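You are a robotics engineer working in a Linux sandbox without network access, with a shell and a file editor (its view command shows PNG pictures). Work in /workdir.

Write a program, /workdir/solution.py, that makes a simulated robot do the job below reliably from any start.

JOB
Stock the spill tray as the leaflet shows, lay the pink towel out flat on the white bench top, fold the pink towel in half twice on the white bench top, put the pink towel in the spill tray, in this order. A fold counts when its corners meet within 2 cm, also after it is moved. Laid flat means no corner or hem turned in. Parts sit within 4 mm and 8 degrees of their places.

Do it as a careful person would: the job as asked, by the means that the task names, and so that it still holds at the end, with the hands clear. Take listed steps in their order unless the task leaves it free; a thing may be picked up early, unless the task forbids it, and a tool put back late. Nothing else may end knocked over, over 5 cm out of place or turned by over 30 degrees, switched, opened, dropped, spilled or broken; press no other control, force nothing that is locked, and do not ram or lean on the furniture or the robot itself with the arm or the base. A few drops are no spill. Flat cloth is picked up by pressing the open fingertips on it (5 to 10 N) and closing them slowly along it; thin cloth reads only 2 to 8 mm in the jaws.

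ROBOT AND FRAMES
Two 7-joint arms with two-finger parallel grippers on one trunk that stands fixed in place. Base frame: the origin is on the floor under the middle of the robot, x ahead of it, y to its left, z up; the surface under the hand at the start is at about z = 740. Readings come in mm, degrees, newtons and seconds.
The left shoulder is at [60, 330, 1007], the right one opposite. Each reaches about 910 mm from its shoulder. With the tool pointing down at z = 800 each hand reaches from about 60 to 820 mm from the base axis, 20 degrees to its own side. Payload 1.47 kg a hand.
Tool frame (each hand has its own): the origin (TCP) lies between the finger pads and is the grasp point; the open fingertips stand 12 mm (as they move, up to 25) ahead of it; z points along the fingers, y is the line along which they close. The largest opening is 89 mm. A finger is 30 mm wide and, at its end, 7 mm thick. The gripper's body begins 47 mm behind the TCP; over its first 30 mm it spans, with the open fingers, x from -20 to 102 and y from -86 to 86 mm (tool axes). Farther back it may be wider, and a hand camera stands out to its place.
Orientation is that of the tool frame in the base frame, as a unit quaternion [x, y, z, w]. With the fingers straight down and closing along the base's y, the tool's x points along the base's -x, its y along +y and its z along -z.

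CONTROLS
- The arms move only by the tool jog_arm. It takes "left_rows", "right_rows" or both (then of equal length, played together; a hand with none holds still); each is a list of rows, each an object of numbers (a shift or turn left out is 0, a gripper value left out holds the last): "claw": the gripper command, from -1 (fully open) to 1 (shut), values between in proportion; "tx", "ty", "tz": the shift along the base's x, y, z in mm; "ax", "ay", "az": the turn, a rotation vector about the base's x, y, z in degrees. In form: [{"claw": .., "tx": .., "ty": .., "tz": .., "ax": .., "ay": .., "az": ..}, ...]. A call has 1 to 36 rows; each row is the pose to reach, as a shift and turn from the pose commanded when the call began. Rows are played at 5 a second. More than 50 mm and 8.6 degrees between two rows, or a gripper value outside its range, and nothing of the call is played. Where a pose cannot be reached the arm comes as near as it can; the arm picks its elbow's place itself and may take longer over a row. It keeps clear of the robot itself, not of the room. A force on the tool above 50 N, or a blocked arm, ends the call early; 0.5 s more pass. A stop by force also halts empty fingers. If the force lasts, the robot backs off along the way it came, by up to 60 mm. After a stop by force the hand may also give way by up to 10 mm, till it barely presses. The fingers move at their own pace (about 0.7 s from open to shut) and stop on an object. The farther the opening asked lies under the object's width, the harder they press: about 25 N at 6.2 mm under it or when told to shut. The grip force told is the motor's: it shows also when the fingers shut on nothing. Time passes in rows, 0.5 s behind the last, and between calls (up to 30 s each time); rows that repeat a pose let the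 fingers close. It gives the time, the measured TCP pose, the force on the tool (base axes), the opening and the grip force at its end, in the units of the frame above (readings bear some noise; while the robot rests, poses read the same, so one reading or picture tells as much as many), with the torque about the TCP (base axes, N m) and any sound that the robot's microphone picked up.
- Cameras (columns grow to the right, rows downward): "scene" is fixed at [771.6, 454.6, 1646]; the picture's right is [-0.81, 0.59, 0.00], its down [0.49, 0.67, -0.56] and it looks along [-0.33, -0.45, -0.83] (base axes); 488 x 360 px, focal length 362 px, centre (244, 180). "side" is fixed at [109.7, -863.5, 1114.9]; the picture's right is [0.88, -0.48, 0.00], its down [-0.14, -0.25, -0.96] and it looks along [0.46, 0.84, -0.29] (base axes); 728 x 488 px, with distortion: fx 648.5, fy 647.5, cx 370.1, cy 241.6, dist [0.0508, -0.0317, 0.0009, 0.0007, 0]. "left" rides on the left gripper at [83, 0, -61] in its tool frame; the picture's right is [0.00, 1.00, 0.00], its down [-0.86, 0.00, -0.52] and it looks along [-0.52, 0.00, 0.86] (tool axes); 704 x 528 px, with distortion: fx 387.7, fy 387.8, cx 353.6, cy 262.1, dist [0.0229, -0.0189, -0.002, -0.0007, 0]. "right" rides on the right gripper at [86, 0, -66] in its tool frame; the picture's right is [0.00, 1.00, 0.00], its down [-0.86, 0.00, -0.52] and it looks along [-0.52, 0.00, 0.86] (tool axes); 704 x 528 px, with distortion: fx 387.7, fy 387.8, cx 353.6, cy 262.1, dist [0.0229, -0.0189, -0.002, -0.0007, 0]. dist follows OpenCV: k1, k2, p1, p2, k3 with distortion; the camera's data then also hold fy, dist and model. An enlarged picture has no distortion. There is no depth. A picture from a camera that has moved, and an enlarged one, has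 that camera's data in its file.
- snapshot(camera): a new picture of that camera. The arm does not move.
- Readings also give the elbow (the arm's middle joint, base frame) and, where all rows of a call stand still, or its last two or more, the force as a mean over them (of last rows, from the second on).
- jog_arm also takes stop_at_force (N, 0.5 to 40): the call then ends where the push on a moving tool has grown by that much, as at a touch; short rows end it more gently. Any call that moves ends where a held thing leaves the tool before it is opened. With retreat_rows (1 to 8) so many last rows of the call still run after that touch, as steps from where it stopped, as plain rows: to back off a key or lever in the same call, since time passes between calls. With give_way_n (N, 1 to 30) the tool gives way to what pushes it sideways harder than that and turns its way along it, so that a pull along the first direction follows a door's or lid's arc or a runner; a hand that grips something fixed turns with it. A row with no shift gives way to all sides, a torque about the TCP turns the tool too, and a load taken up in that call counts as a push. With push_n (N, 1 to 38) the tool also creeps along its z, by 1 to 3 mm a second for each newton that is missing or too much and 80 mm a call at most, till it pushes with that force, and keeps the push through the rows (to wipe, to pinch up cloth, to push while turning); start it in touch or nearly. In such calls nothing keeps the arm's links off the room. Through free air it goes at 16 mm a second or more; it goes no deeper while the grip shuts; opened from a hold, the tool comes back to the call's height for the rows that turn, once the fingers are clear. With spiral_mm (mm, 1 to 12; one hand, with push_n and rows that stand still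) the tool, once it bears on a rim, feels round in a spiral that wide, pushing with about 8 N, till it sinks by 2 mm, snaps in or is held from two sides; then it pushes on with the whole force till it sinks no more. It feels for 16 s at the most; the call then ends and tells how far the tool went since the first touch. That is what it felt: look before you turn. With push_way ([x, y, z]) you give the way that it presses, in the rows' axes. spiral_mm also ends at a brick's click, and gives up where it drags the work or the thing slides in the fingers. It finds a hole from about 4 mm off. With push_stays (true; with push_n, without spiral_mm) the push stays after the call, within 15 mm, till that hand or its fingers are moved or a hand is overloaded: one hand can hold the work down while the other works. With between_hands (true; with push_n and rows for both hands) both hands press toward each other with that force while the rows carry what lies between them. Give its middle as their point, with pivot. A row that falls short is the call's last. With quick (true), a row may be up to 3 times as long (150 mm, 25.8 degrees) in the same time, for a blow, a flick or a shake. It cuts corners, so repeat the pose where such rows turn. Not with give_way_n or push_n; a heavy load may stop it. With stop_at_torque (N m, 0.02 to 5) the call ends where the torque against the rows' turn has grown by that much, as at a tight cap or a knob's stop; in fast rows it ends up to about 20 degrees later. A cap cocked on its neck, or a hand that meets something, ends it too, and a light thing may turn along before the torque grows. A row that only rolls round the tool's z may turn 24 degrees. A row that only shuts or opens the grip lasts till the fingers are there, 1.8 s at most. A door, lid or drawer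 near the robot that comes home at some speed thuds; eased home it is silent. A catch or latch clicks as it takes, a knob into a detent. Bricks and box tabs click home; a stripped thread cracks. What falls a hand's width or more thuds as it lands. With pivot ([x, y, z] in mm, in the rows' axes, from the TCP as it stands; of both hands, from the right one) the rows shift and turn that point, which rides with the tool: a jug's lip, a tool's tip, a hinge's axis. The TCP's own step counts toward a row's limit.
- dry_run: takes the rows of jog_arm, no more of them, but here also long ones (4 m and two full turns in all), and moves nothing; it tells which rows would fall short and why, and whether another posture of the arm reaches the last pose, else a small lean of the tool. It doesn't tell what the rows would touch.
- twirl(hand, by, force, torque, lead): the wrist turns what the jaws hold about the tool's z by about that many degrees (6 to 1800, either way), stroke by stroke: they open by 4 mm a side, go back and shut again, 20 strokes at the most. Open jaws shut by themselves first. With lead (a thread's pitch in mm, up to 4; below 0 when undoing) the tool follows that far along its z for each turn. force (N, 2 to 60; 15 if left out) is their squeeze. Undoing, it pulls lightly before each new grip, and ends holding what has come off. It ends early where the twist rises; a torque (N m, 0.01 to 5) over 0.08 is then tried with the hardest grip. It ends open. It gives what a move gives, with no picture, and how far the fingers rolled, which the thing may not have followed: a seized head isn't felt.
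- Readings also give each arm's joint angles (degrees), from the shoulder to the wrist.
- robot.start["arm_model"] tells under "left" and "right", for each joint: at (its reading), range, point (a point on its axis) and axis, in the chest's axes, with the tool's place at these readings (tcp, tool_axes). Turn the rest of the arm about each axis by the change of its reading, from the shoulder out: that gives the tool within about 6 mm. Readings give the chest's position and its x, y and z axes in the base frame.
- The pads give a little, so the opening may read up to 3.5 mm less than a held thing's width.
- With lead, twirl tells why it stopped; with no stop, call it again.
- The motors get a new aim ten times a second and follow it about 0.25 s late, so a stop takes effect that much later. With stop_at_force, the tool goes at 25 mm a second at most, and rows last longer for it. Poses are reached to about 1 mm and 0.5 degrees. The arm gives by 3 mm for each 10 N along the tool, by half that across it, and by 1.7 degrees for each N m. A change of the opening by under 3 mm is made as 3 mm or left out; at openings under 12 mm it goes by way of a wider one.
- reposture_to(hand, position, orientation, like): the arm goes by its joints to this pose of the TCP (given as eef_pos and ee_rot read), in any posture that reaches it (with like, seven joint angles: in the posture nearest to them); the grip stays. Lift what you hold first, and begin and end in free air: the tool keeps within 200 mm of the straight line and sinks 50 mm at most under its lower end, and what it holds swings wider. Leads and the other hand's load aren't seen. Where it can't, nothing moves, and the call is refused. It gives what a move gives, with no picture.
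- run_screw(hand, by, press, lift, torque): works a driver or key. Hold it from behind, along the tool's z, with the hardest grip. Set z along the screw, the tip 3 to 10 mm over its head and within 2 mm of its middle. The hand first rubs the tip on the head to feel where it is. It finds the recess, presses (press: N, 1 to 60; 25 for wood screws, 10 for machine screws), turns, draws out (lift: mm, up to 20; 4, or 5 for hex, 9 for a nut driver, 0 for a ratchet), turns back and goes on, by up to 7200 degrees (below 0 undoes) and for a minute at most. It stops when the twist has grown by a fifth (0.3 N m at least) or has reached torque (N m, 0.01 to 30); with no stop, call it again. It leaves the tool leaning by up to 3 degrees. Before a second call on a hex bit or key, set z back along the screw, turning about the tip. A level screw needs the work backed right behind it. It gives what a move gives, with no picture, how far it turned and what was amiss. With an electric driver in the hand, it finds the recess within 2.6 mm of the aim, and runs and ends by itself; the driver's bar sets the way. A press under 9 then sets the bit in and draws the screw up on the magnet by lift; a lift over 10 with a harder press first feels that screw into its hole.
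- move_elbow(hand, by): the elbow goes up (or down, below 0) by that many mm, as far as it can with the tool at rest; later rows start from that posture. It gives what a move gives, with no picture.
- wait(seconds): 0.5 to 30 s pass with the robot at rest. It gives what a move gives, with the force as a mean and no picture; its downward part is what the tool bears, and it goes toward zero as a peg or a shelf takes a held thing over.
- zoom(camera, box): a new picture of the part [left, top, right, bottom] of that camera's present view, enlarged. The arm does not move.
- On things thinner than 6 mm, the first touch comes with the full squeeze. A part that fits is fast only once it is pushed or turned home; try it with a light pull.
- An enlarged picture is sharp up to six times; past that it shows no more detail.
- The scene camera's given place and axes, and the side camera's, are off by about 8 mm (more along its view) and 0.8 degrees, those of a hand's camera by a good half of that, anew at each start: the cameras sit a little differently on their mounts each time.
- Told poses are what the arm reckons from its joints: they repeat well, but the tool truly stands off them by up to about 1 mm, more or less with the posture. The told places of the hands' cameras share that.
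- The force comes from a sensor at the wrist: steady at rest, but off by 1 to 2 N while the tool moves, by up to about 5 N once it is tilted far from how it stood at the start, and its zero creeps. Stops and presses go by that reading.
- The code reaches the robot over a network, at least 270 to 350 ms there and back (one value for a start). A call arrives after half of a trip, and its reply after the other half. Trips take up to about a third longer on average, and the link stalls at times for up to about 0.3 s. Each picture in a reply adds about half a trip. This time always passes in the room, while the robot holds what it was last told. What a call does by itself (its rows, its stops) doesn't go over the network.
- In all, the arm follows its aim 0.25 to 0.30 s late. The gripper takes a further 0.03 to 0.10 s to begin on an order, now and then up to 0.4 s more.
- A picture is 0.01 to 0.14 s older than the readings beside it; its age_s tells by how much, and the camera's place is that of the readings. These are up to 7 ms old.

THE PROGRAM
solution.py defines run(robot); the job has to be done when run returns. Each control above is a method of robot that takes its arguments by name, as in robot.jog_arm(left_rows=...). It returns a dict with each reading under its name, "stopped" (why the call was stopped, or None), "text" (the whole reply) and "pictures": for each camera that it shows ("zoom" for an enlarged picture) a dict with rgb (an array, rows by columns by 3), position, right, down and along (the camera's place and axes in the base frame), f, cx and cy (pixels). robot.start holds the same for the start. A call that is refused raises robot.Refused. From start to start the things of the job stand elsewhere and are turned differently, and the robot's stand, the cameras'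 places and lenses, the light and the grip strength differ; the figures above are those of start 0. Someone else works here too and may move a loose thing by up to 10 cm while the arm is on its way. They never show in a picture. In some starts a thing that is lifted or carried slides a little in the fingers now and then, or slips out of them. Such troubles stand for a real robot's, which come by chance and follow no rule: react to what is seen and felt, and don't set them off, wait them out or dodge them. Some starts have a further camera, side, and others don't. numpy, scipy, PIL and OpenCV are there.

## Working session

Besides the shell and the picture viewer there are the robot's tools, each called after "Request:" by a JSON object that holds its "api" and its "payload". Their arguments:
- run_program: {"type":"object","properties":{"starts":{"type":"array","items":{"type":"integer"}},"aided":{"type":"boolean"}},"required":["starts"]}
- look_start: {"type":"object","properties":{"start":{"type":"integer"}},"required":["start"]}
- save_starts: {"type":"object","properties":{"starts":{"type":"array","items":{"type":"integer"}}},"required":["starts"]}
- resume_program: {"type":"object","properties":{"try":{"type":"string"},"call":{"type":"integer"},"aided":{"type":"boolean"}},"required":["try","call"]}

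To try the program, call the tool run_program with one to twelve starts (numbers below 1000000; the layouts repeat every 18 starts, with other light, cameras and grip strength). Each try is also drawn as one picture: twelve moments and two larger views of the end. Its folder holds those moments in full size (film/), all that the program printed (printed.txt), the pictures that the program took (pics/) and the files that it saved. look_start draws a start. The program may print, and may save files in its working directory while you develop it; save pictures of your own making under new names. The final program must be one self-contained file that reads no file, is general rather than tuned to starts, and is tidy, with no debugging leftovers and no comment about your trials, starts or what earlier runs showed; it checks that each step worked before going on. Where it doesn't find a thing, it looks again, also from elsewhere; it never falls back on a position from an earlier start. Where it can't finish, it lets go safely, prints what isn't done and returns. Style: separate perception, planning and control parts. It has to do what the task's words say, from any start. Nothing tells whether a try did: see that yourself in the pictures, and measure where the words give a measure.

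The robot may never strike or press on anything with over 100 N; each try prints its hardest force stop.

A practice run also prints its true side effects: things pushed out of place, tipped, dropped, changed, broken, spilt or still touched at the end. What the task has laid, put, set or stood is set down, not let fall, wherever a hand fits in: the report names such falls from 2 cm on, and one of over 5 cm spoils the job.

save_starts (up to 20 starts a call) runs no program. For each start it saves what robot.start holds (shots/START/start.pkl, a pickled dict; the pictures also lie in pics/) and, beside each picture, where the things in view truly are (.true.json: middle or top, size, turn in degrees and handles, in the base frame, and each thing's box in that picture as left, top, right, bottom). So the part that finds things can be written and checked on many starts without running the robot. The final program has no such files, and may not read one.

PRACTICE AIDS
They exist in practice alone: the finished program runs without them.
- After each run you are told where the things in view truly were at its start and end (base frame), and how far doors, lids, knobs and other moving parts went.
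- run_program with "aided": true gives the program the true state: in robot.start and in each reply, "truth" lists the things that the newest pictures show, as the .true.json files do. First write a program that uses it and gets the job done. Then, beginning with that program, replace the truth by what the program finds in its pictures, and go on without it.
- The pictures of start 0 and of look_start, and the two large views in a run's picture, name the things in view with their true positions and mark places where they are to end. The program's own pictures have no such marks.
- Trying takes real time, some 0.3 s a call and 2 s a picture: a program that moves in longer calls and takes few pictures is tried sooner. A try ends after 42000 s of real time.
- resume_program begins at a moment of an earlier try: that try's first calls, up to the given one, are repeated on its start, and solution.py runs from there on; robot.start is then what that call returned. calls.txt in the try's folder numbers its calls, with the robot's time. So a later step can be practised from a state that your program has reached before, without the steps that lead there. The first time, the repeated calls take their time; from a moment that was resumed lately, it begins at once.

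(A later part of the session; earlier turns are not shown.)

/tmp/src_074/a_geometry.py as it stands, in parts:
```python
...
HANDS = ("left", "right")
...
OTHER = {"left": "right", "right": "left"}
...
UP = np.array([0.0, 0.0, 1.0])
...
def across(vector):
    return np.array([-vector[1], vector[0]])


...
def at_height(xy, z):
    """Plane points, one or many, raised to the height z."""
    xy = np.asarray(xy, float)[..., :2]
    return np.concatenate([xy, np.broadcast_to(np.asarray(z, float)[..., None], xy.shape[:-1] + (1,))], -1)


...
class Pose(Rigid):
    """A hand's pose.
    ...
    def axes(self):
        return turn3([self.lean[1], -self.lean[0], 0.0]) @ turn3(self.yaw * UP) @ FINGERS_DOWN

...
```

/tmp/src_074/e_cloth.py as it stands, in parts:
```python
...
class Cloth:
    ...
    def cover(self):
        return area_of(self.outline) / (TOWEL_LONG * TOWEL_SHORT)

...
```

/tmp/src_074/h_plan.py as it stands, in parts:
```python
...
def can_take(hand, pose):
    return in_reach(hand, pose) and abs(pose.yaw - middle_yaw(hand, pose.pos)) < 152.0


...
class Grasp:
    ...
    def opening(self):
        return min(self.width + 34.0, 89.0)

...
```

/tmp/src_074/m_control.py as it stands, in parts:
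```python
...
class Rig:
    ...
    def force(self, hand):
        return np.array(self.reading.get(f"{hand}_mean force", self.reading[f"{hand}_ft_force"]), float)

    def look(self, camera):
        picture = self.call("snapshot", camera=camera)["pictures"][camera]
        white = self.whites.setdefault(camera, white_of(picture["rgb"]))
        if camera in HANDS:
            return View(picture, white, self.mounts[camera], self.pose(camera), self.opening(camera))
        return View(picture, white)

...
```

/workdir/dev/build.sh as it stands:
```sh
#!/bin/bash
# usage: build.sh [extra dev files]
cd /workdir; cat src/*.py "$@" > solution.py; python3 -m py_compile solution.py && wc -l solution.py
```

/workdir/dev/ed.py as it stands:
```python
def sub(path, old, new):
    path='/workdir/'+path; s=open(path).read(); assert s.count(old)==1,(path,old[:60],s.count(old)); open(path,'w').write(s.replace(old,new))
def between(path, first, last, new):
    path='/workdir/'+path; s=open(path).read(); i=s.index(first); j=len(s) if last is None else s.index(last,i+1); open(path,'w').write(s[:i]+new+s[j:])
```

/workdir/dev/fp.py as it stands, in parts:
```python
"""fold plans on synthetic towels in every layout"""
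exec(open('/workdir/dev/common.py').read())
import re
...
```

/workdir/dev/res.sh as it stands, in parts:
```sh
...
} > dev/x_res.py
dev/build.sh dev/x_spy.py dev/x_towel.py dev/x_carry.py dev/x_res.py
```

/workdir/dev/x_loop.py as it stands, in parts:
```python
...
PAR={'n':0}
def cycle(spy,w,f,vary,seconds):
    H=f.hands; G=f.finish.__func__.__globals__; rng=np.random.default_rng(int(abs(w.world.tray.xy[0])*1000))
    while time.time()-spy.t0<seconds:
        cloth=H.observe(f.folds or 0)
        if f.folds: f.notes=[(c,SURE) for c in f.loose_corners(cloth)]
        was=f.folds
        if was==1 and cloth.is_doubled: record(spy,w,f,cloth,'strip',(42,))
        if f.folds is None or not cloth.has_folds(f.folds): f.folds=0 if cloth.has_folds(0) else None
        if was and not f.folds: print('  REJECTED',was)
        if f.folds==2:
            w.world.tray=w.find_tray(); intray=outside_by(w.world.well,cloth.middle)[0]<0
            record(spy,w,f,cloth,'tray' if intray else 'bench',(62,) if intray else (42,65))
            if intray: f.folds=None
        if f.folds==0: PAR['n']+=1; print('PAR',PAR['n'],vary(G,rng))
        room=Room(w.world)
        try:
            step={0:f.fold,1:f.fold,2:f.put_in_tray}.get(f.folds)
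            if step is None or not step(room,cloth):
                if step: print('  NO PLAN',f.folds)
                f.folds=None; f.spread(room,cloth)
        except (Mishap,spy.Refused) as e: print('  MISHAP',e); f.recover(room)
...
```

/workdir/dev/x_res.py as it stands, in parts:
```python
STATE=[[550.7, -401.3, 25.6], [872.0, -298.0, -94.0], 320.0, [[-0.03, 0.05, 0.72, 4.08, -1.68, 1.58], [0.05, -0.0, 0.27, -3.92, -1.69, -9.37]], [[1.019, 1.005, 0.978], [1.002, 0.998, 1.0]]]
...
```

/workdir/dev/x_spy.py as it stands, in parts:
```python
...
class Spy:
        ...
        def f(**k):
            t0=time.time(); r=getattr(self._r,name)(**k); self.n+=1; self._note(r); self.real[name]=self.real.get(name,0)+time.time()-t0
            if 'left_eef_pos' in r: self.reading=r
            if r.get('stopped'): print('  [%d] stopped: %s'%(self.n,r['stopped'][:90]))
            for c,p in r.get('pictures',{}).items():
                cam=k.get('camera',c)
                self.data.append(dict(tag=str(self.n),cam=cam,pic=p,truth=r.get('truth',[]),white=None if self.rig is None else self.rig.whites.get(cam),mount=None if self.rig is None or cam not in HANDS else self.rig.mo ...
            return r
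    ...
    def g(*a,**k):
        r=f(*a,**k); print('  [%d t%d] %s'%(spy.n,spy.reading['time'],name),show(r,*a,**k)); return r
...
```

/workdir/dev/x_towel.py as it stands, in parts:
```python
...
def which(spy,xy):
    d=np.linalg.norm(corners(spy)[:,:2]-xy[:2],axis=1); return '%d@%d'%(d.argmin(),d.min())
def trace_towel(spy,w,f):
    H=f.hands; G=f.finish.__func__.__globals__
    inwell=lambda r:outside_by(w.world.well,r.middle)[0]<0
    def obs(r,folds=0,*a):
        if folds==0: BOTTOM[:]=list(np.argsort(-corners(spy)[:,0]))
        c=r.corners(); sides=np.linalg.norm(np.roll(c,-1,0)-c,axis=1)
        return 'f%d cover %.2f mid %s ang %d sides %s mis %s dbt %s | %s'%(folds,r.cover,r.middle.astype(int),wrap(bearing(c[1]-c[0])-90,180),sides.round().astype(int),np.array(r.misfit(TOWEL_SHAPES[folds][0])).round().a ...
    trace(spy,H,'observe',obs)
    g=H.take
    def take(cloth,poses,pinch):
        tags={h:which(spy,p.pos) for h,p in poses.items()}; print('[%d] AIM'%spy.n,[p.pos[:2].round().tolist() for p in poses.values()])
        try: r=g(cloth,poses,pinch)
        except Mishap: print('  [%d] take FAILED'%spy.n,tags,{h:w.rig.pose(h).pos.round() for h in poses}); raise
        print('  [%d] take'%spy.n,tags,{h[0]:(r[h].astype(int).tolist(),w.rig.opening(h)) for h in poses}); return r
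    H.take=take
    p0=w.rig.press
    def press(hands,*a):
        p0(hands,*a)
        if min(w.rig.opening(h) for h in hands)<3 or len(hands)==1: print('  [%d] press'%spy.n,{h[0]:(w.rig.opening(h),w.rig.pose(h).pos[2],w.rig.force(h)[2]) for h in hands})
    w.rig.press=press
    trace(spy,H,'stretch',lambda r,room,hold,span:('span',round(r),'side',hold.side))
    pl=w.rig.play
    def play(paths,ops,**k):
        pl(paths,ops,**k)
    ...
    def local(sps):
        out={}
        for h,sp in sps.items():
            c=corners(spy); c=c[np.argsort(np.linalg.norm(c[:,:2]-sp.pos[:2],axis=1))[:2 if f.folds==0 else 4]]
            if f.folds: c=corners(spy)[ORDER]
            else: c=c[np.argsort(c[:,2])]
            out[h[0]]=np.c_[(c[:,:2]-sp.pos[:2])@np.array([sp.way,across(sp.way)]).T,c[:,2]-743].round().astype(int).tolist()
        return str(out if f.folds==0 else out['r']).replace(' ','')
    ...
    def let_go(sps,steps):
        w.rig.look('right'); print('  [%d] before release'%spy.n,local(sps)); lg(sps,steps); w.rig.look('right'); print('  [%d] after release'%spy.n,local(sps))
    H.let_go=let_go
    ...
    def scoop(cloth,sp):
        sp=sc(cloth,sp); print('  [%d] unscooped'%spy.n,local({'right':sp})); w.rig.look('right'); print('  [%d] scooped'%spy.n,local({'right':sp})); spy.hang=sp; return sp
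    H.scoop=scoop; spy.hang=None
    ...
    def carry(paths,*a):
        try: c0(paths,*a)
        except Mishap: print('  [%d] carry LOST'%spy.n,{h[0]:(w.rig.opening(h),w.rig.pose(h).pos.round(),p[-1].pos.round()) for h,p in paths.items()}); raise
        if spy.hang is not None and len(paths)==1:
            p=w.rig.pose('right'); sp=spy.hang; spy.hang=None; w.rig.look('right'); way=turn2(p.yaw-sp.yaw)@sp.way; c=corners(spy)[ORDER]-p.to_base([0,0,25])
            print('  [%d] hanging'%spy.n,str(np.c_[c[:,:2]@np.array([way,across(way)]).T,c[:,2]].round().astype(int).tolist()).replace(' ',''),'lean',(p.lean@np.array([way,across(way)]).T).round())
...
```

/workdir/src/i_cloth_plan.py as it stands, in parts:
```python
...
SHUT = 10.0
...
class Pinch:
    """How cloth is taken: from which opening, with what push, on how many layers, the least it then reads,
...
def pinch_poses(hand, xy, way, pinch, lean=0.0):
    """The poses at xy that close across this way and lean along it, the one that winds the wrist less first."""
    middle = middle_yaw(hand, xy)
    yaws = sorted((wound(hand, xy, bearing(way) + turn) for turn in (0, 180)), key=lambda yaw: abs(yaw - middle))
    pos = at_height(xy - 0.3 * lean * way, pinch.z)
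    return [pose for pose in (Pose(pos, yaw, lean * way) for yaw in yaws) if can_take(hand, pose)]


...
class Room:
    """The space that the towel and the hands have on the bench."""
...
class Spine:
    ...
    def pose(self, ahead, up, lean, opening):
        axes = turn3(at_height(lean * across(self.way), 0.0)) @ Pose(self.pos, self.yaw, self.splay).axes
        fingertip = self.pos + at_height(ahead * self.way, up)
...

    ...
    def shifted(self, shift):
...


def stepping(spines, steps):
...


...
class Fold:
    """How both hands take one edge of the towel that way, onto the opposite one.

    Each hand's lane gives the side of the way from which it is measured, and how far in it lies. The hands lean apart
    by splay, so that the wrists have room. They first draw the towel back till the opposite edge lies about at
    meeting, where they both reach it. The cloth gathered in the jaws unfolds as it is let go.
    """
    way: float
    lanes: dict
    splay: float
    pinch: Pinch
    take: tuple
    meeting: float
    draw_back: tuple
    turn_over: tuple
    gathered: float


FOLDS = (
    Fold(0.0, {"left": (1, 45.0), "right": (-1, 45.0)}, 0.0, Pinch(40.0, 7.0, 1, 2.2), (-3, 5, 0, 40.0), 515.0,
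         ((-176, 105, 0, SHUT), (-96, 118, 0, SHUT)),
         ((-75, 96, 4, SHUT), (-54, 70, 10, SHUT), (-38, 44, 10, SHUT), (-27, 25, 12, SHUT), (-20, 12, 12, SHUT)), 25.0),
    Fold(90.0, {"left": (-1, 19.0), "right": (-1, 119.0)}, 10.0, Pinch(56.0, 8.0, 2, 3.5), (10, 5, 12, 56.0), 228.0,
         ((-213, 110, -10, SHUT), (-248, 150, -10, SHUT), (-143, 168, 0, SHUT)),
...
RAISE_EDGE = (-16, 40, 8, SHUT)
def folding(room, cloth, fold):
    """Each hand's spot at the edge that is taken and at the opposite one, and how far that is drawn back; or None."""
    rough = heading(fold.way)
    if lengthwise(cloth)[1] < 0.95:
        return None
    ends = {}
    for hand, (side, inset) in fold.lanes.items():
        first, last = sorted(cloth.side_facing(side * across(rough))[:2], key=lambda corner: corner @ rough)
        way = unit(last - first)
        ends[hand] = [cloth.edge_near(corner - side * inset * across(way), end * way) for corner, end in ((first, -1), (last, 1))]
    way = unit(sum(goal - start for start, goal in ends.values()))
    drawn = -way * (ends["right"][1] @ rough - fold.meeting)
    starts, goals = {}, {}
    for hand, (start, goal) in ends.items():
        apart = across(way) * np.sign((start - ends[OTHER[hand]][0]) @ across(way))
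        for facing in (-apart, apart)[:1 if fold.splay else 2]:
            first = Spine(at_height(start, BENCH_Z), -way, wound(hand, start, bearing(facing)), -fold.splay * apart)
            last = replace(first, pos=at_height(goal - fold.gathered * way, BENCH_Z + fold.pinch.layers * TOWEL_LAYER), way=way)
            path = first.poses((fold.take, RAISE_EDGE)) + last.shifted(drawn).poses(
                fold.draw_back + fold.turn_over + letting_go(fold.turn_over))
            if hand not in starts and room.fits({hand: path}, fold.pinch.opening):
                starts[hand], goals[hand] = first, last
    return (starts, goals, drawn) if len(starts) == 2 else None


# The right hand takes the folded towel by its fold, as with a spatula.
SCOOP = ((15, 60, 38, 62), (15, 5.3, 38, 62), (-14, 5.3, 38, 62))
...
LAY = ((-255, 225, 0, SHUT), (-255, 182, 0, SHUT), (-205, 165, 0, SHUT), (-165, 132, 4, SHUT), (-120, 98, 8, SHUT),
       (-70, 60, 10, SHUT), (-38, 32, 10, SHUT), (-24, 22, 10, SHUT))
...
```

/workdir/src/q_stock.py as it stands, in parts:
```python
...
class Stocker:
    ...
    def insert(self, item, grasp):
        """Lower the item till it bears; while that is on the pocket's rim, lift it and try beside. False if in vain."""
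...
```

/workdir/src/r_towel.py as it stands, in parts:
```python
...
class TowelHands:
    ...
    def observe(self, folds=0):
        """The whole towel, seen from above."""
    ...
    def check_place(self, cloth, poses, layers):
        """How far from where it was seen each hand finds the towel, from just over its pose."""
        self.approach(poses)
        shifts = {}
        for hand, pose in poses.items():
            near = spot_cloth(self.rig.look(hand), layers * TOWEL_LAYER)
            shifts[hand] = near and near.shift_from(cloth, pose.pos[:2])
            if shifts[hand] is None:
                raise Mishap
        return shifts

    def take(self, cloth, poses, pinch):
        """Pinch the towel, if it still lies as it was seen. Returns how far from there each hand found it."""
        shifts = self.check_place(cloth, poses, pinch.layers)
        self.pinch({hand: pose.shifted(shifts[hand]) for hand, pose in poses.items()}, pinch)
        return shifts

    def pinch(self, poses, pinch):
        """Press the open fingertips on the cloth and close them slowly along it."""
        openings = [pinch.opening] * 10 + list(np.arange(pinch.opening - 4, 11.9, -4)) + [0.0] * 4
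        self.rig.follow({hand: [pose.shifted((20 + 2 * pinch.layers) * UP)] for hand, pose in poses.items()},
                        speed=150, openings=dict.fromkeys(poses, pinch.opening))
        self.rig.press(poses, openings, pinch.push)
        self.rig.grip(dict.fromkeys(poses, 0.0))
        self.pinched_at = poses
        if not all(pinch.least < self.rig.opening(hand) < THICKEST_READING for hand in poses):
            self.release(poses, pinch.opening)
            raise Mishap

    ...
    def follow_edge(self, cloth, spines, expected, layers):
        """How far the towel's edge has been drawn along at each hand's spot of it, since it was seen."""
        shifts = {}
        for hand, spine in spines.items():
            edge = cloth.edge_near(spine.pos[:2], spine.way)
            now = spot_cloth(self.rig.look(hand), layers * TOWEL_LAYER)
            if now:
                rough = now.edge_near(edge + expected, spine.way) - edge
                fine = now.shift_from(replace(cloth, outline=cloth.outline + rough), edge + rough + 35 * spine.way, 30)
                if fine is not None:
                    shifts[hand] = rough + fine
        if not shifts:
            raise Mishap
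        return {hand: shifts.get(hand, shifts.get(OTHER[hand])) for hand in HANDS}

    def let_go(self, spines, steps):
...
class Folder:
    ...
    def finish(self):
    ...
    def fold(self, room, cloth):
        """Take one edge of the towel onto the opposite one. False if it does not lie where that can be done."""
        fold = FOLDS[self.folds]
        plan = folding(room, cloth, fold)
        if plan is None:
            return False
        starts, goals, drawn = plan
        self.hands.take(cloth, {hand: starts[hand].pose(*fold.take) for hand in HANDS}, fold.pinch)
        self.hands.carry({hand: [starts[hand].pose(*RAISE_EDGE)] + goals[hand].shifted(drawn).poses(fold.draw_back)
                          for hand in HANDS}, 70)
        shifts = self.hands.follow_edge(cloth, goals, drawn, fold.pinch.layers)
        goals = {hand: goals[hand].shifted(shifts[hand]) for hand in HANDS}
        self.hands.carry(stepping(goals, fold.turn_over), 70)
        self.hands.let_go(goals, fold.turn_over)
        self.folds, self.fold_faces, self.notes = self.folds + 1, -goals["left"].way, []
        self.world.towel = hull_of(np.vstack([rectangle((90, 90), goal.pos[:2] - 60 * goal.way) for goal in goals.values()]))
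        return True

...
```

View /workdir/view/a.png

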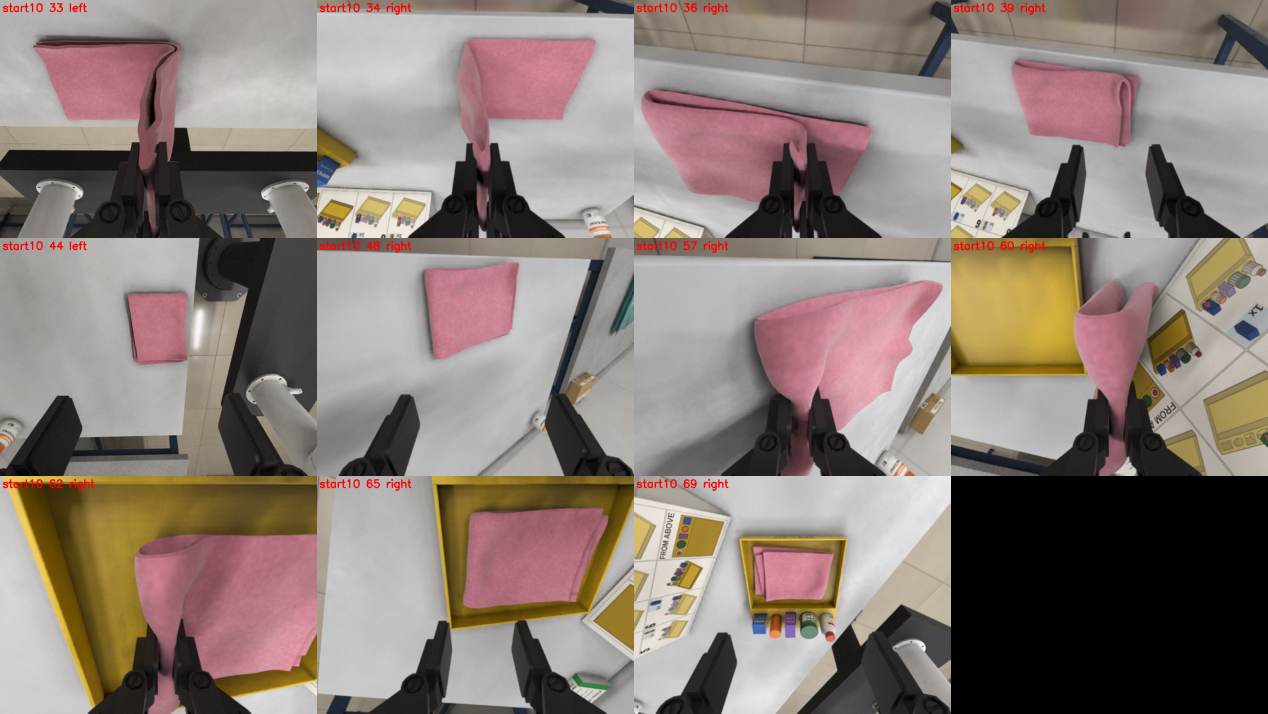

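```bash
cd /workdir && grep -n -A12 "^def drawn_in" src/h_plan.py; sed -n 36,40p runs/079_start10/calls.txt | cut -c1-900; python - <<'EOF'
import pickle
for e in pickle.load(open('/workdir/runs/079_start10/data.pkl','rb')):
    if e['tag'] in('36','39'): print(e['tag'],{k:v for k,v in e['reading'].items() if 'pos' in k or 'force' in k and 'ft' in k})
EOF
```

```text
148:def drawn_in(hand, pose):
149-    """The pose, moved level toward the shoulder until the arm reaches it."""
150-    way = unit((SHOULDER[hand] - pose.pos)[:2])
151-    for shift in np.arange(0.0, 400.0, 5.0):
152-        if in_reach(hand, pose.shifted(shift * way)):
153-            return pose.shifted(shift * way)
154-    return pose
155-
156-
157-def viewing(hand, point, height, yaw, aside=0.0, slant=17.0):
158-    """A pose whose camera is that high over the point and has it in the clear part of its picture."""
159-    forward = heading(yaw)
160-    eye = np.asarray(point)[:2] - height * np.tan(np.radians(slant)) * forward + aside * across(forward)
36 73.8 s jog_arm
37 78.9 s jog_arm
38 82.3 s jog_arm
39 84.0 s jog_arm
40 85.5 s jog_arm
36 {'left_eef_pos': [463.4, 166.0, 788.9], 'left_ft_force': [-12.0, 0.6, 0.8], 'left_gripper_force': 20.5, 'right_eef_pos': [361.9, 166.7, 791.6], 'right_ft_force': [13.2, -0.5, -0.3], 'chest position': [0.1, 0.0, 1007.1]}
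39 {'left_eef_pos': [492.2, 209.6, 916.9], 'left_ft_force': [-0.1, 0.2, -0.1], 'left_gripper_force': 0.0, 'right_eef_pos': [326.5, 211.2, 913.8], 'right_ft_force': [0.6, 0.0, -0.6], 'chest position': [0.1, 0.0, 1007.1]}
```

```bash
cd /workdir && cat > /tmp/e.py <<'EOF'
import sys; sys.path.insert(0,'/workdir/dev')
from ed import *
sub('src/r_towel.py','''[pose.shifted((20 + 2 * pinch.layers) * UP)] for''','''[pose.shifted(-(20 + 2 * pinch.layers) * pose.axes[:, 2])] for''')
sub('src/i_cloth_plan.py','''    pos = at_height(xy - 0.3 * lean * way, pinch.z)
    return [pose for pose in (Pose(pos, yaw, lean * way) for yaw in yaws) if can_take(hand, pose)]''','''    return [pose for pose in (Pose(at_height(xy, pinch.z), yaw, lean * way) for yaw in yaws) if can_take(hand, pose)]''')
sub('src/i_cloth_plan.py','(10, 5, 12, 56.0)','(5, 5, 12, 56.0)')
sub('src/i_cloth_plan.py','''# The right hand takes the folded''','''def in_step(spines, shifts):
    """The hands' spots, each shifted; across their way both are shifted alike, so as not to stretch the edge."""
    mean = np.mean(list(shifts.values()), 0)
    return {hand: spine.shifted(mean + (shifts.get(hand, mean) - mean) @ spine.way * spine.way)
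            for hand, spine in spines.items()}


# The right hand takes the folded''')
sub('src/r_towel.py','''        return {hand: shifts.get(hand, shifts.get(OTHER[hand])) for hand in HANDS}
''','''        return shifts
''')
between('src/r_towel.py','        self.hands.take(cloth, {hand: starts','        self.hands.carry(stepping(goals, fold.turn','''        starts = self.hands.take_edge(cloth, starts, fold)
        self.hands.carry({hand: [starts[hand].pose(*RAISE_EDGE)] + goals[hand].shifted(drawn).poses(fold.draw_back)
                          for hand in HANDS}, 70)
        goals = in_step(goals, self.hands.follow_edge(cloth, goals, drawn, fold.pinch.layers))
''')
between('src/r_towel.py','    def take(self','    def pinch(','''    def take(self, cloth, poses, pinch):
        """Pinch the towel, if it still lies as it was seen."""
        shifts = self.check_place(cloth, poses, pinch.layers)
        self.pinch({hand: pose.shifted(shifts[hand]) for hand, pose in poses.items()}, pinch)

    def take_edge(self, cloth, spines, fold):
        """Pinch an edge for folding, if it still lies as it was seen. Returns the spots as they were found."""
        def poses():
            return {hand: spine.pose(*fold.take) for hand, spine in spines.items()}

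        spines = in_step(spines, self.check_place(cloth, poses(), fold.pinch.layers))
        self.pinch(poses(), fold.pinch)
        return spines

''')
sub('src/i_cloth_plan.py','''    gathered: float
''','''    gathered: float
    aside: float = 0.0
''')
sub('src/i_cloth_plan.py','goal - fold.gathered * way,','goal - fold.gathered * way + fold.aside * across(way),')
sub('src/i_cloth_plan.py','((-176, 105, 0, SHUT), (-96','((-152, 100, 0, SHUT), (-96')
between('dev/x_towel.py','    g=H.take','    p0=w.rig.press','''    g=H.pinch
    def pinch(poses,pn):
        tags={h:which(spy,p.pos) for h,p in poses.items()}
        try: g(poses,pn)
        except Mishap: print('  [%d] take FAILED'%spy.n,tags,{h:w.rig.pose(h).pos.round() for h in poses}); raise
        print('  [%d] take'%spy.n,tags,{h[0]:w.rig.opening(h) for h in poses})
    H.pinch=pinch
''')
sub('dev/x_towel.py','''w.rig.look('right'); print('  [%d] before release'%spy.n,local(sps)); lg(sps,steps); w.rig.look('right'); ''','''print('  [%d] before release'%spy.n,local(sps),w.rig.force('right').round()); lg(sps,steps); ''')
sub('dev/x_towel.py','''        sp=sc(cloth,sp); print('  [%d] unscooped'%spy.n,local({'right':sp})); w.rig.look('right'); ''','''        print('  [%d] unscooped'%spy.n,local({'right':sp})); sp=sc(cloth,sp); ''')
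sub('dev/x_towel.py',"spy.hang=None; w.rig.look('right'); ","spy.hang=None; ")
EOF
python /tmp/e.py; cat > dev/v12.sh <<'EOF'
#!/bin/bash
# v12.sh "changes to fold 1" "changes to fold 2" [more code]
cd /workdir; dev/res.sh 048_start10 "f.folds=0; G=f.finish.__func__.__globals__; G['FOLDS']=(replace(FOLDS[0],$1),replace(FOLDS[1],$2)); print('VAR $1 | $2')
f.fold(Room(w.world),f.hands.observe(0))
f.fold(Room(w.world),f.hands.observe(1)); c=f.hands.observe(2)
$3" >/dev/null
EOF
chmod +x dev/v12.sh; cat > dev/lasts.sh <<'EOF'
#!/bin/bash
cd /workdir; for r in $(ls runs | tail -$1); do echo $r; grep -v '^  File\|^    [a-z]\|^Traceb\|^STATE\|\^\^\|~~\|^REAL\|^DONE\|observe f0' runs/$r/log.txt | sed 's/cover.*sides//; s/dbt.*top/top/; s/np.float64//g' | cut -c1-200; done
EOF
chmod +x dev/lasts.sh; dev/v12.sh "aside=10" "aside=0"
```

```text
(no output)
```

Request:
{"api": "resume_program", "payload": {"try": "048_start10", "call": 335, "aided": true}}

```text
start 10: the program ran to its end; ended at 860 s after 40 calls; force stops 0; side effects: none; picture: runs/080_start10/film.png
truly, at the start (base frame, mm): spill tray middle [552.0, -402.0, 756.0], turned 26.0 degrees; disinfectant bottle middle [763.0, 202.0, 796.0], turned -31.0 degrees; absorbent shaker middle [660.0, 171.0, 785.0], turned 12.0 degrees; glove pack middle [433.0, 369.0, 782.0], turned -27.0 degrees; waste bag roll middle [824.0, 286.0, 787.0], turned -118.0 degrees; wipe pack middle [688.0, 39.0, 777.0], turned -21.0 degrees; pink towel middle [449.0, -66.0, 760.0], its own corners [[476.0, -41.0, 743.0], [507.0, -177.0, 743.0], [361.0, -170.0, 743.0], [433.0, -14.0, 794.0]], 32% lying open; white bench top top [678.0, -130.0, 740.0], turned -90.0 degrees; spill tray top [566.0,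 -433.0, 744.0], turned 26.0 degrees
truly, at the end (base frame, mm): spill tray middle [552.0, -402.0, 756.0], turned 26.0 degrees; disinfectant bottle middle [423.0, -354.0, 800.0], turned -64.0 degrees; absorbent shaker middle [472.0, -332.0, 789.0], turned -24.0 degrees; glove pack middle [517.0, -309.0, 786.0], turned -154.0 degrees; waste bag roll middle [554.0, -291.0, 791.0], turned -152.0 degrees; wipe pack middle [596.0, -272.0, 781.0], turned -65.0 degrees; pink towel middle [452.0, 138.0, 752.0], its own corners [[521.0, 223.0, 745.0], [491.0, 221.0, 767.0], [520.0, 234.0, 759.0], [521.0, 231.0, 751.0]], 27% lying open; white bench top top [678.0, -130.0, 740.0], turned -90.0 degrees; spill tray top [566.0, -433.0, 744.0], turned 26.0 degrees
```

```bash
cd /workdir && dev/v12.sh "aside=0" "take=(-3,5,0,44.),pinch=Pinch(44.,9.,2,3.5)"
```

```text
(no output)
```

Request:
{"api": "resume_program", "payload": {"try": "048_start10", "call": 335, "aided": true}}

```text
start 10: the program ran to its end; ended at 861 s after 40 calls; force stops 0; side effects: none; picture: runs/081_start10/film.png
truly, at the start (base frame, mm): spill tray middle [552.0, -402.0, 756.0], turned 26.0 degrees; disinfectant bottle middle [763.0, 202.0, 796.0], turned -31.0 degrees; absorbent shaker middle [660.0, 171.0, 785.0], turned 12.0 degrees; glove pack middle [433.0, 369.0, 782.0], turned -27.0 degrees; waste bag roll middle [824.0, 286.0, 787.0], turned -118.0 degrees; wipe pack middle [688.0, 39.0, 777.0], turned -21.0 degrees; pink towel middle [449.0, -66.0, 760.0], its own corners [[476.0, -41.0, 743.0], [507.0, -177.0, 743.0], [361.0, -170.0, 743.0], [433.0, -14.0, 794.0]], 32% lying open; white bench top top [678.0, -130.0, 740.0], turned -90.0 degrees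; spill tray top [566.0, -433.0, 744.0], turned 26.0 degrees
truly, at the end (base frame, mm): spill tray middle [552.0, -402.0, 756.0], turned 26.0 degrees; disinfectant bottle middle [423.0, -354.0, 800.0], turned -64.0 degrees; absorbent shaker middle [472.0, -332.0, 789.0], turned -24.0 degrees; glove pack middle [517.0, -309.0, 786.0], turned -154.0 degrees; waste bag roll middle [554.0, -291.0, 791.0], turned -152.0 degrees; wipe pack middle [596.0, -272.0, 781.0], turned -65.0 degrees; pink towel middle [460.0, 117.0, 752.0], its own corners [[528.0, 196.0, 744.0], [528.0, 202.0, 762.0], [526.0, 218.0, 747.0], [530.0, 195.0, 750.0]], 27% lying open; white bench top top [678.0, -130.0, 740.0], turned -90.0 degrees; spill tray top [566.0, -433.0, 744.0], turned 26.0 degrees
```

```bash
cd /workdir; dev/lasts.sh 2
```

```text
080_start10
VAR aside=10 | aside=0
  [10] take {'left': '3@48', 'right': '2@50'} {'l': 5.2, 'r': 6.4}
  [13 t790] follow_edge ({'l': [-129.0, 11.0], 'r': [-127.0, 13.0]}, "{'l':[[17,35,2],[-131,22,120]],'r':[[22,-55,4],[-122,-55,124]]}")
  [14] before release {'l':[[23,36,2],[-43,34,21]],'r':[[18,-52,4],[-32,-41,26]]} [ 1.  1. -0.]
  [16] after release {'l':[[23,36,2],[22,43,13]],'r':[[18,-53,0],[48,-39,0]]}
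  [21 t812] observe f1  [381 152 370 133] mis [11 11  8] top 759  REL [[29, 14], [-1, 7]]
  [29] take {'left': '2@20', 'right': '1@93'} {'l': 6.8, 'r': 10.8}
  [32 t838] follow_edge ({'l': [3.0, -112.0], 'r': [7.0, -109.0]}, '[[5,-114,2],[12,-115,13],[-160,-118,170],[-168,-80,169]]')
  [33] before release [[4,-117,2],[12,-119,9],[-36,-116,24],[-44,-79,36]] [ 4. -0.  1.]
  [35] after release [[4,-118,2],[12,-119,8],[15,-118,16],[5,-88,24]]
  [40 t859] observe f2  [176 137 180 146] mis [16  9  5] top 776  REL [[8, 1], [11, 0], [1, -30]] z[0, 6, 14, 22] max 31
081_start10
VAR aside=0 | take=(-3,5,0,44.),pinch=Pinch(44.,9.,2,3.5)
  [10] take {'left': '3@49', 'right': '2@49'} {'l': 8.4, 'r': 6.4}
  [13 t789] follow_edge ({'l': [-122.0, -5.0], 'r': [-125.0, -2.0]}, "{'l':[[18,43,2],[-134,44,122]],'r':[[20,-47,4],[-125,-40,126]]}")
  [14] before release {'l':[[17,42,2],[-37,40,23]],'r':[[20,-46,4],[-32,-41,28]]} [1. 1. 0.]
  [16] after release {'l':[[18,42,2],[18,41,15]],'r':[[20,-47,0],[20,-47,6]]}
  [21 t812] observe f1  [375 134 376 134] mis [7 4 0] top 759  REL [[0, 0], [0, -1]]
  [29] take {'left': '1@29', 'right': '1@124'} {'l': 10.0, 'r': 8.4}
  [32 t839] follow_edge ({'l': [9.0, -111.0], 'r': [5.0, -109.0]}, '[[16,-123,2],[14,-123,15],[-133,-107,162],[-130,-104,157]]')
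  [33] before release [[15,-121,2],[13,-123,11],[-32,-115,19],[-33,-112,13]] [2. 0. 1.]
  [35] after release [[11,-121,1],[10,-123,7],[33,-119,4],[17,-121,19]]
  [40 t859] observe f2  [185 133 186 137] mis [ 9  5 13] top 770  REL [[-1, 2], [22, -2], [6, 0]] z[0, 6, 3, 18] max 23
```

```bash
cd /workdir && cat > dev/x_var.py <<'EOF'
SECONDS=4200
BASE=dict(FOLDS=FOLDS,LAY=LAY)
def vary(G,rng):
    a=float(rng.choice([0,6,10])); g=float(rng.choice([25,30])); flat=int(rng.integers(2)); lean=int(rng.choice([38,48])); back=int(rng.integers(2))
    F=BASE['FOLDS']
    G['FOLDS']=(replace(F[0],aside=a,gathered=g),replace(F[1],take=(-3,5,0,44.),pinch=Pinch(44.,9.,2,3.5),gathered=36-a/2) if flat else replace(F[1],gathered=25-a/2))
    G['SCOOP']=((15,60,lean,62),(15,5.3+(lean-38)*0.09,lean,62),(-14,5.3+(lean-38)*0.09,lean,62))
    G['CLAMP']=tuple((-14,5.8+(lean-38)*0.09,lean,o) for o in np.arange(58.0,SHUT-1,-4))
    G['LAY']=BASE['LAY'] if not back else ((-255,225,0,SHUT),(-255,182,0,SHUT),(-205,165,0,SHUT),(-165,132,-10,SHUT),(-120,98,-15,SHUT),(-70,60,-15,SHUT),(-38,36,-10,SHUT),(-24,22,5,SHUT))
    return dict(a=a,g=g,flat=flat,lean=lean,back=back)
EOF
python - <<'EOF'
import sys; sys.path.insert(0,'/workdir/dev')
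from ed import *
sub('dev/x_loop.py',"'strip',(42,))","'strip',(35,))")
sub('dev/x_loop.py',"(62,) if intray else (42,65)","(35,65)")
sub('dev/x_loop.py',"        if was==1 and cloth.is_doubled: record","        if was==1 and cloth.is_doubled and PAR['n']==1: record")
EOF
dev/build.sh dev/x_spy.py dev/x_towel.py dev/x_var.py dev/x_loop.py
```

```text
2790 solution.py
```

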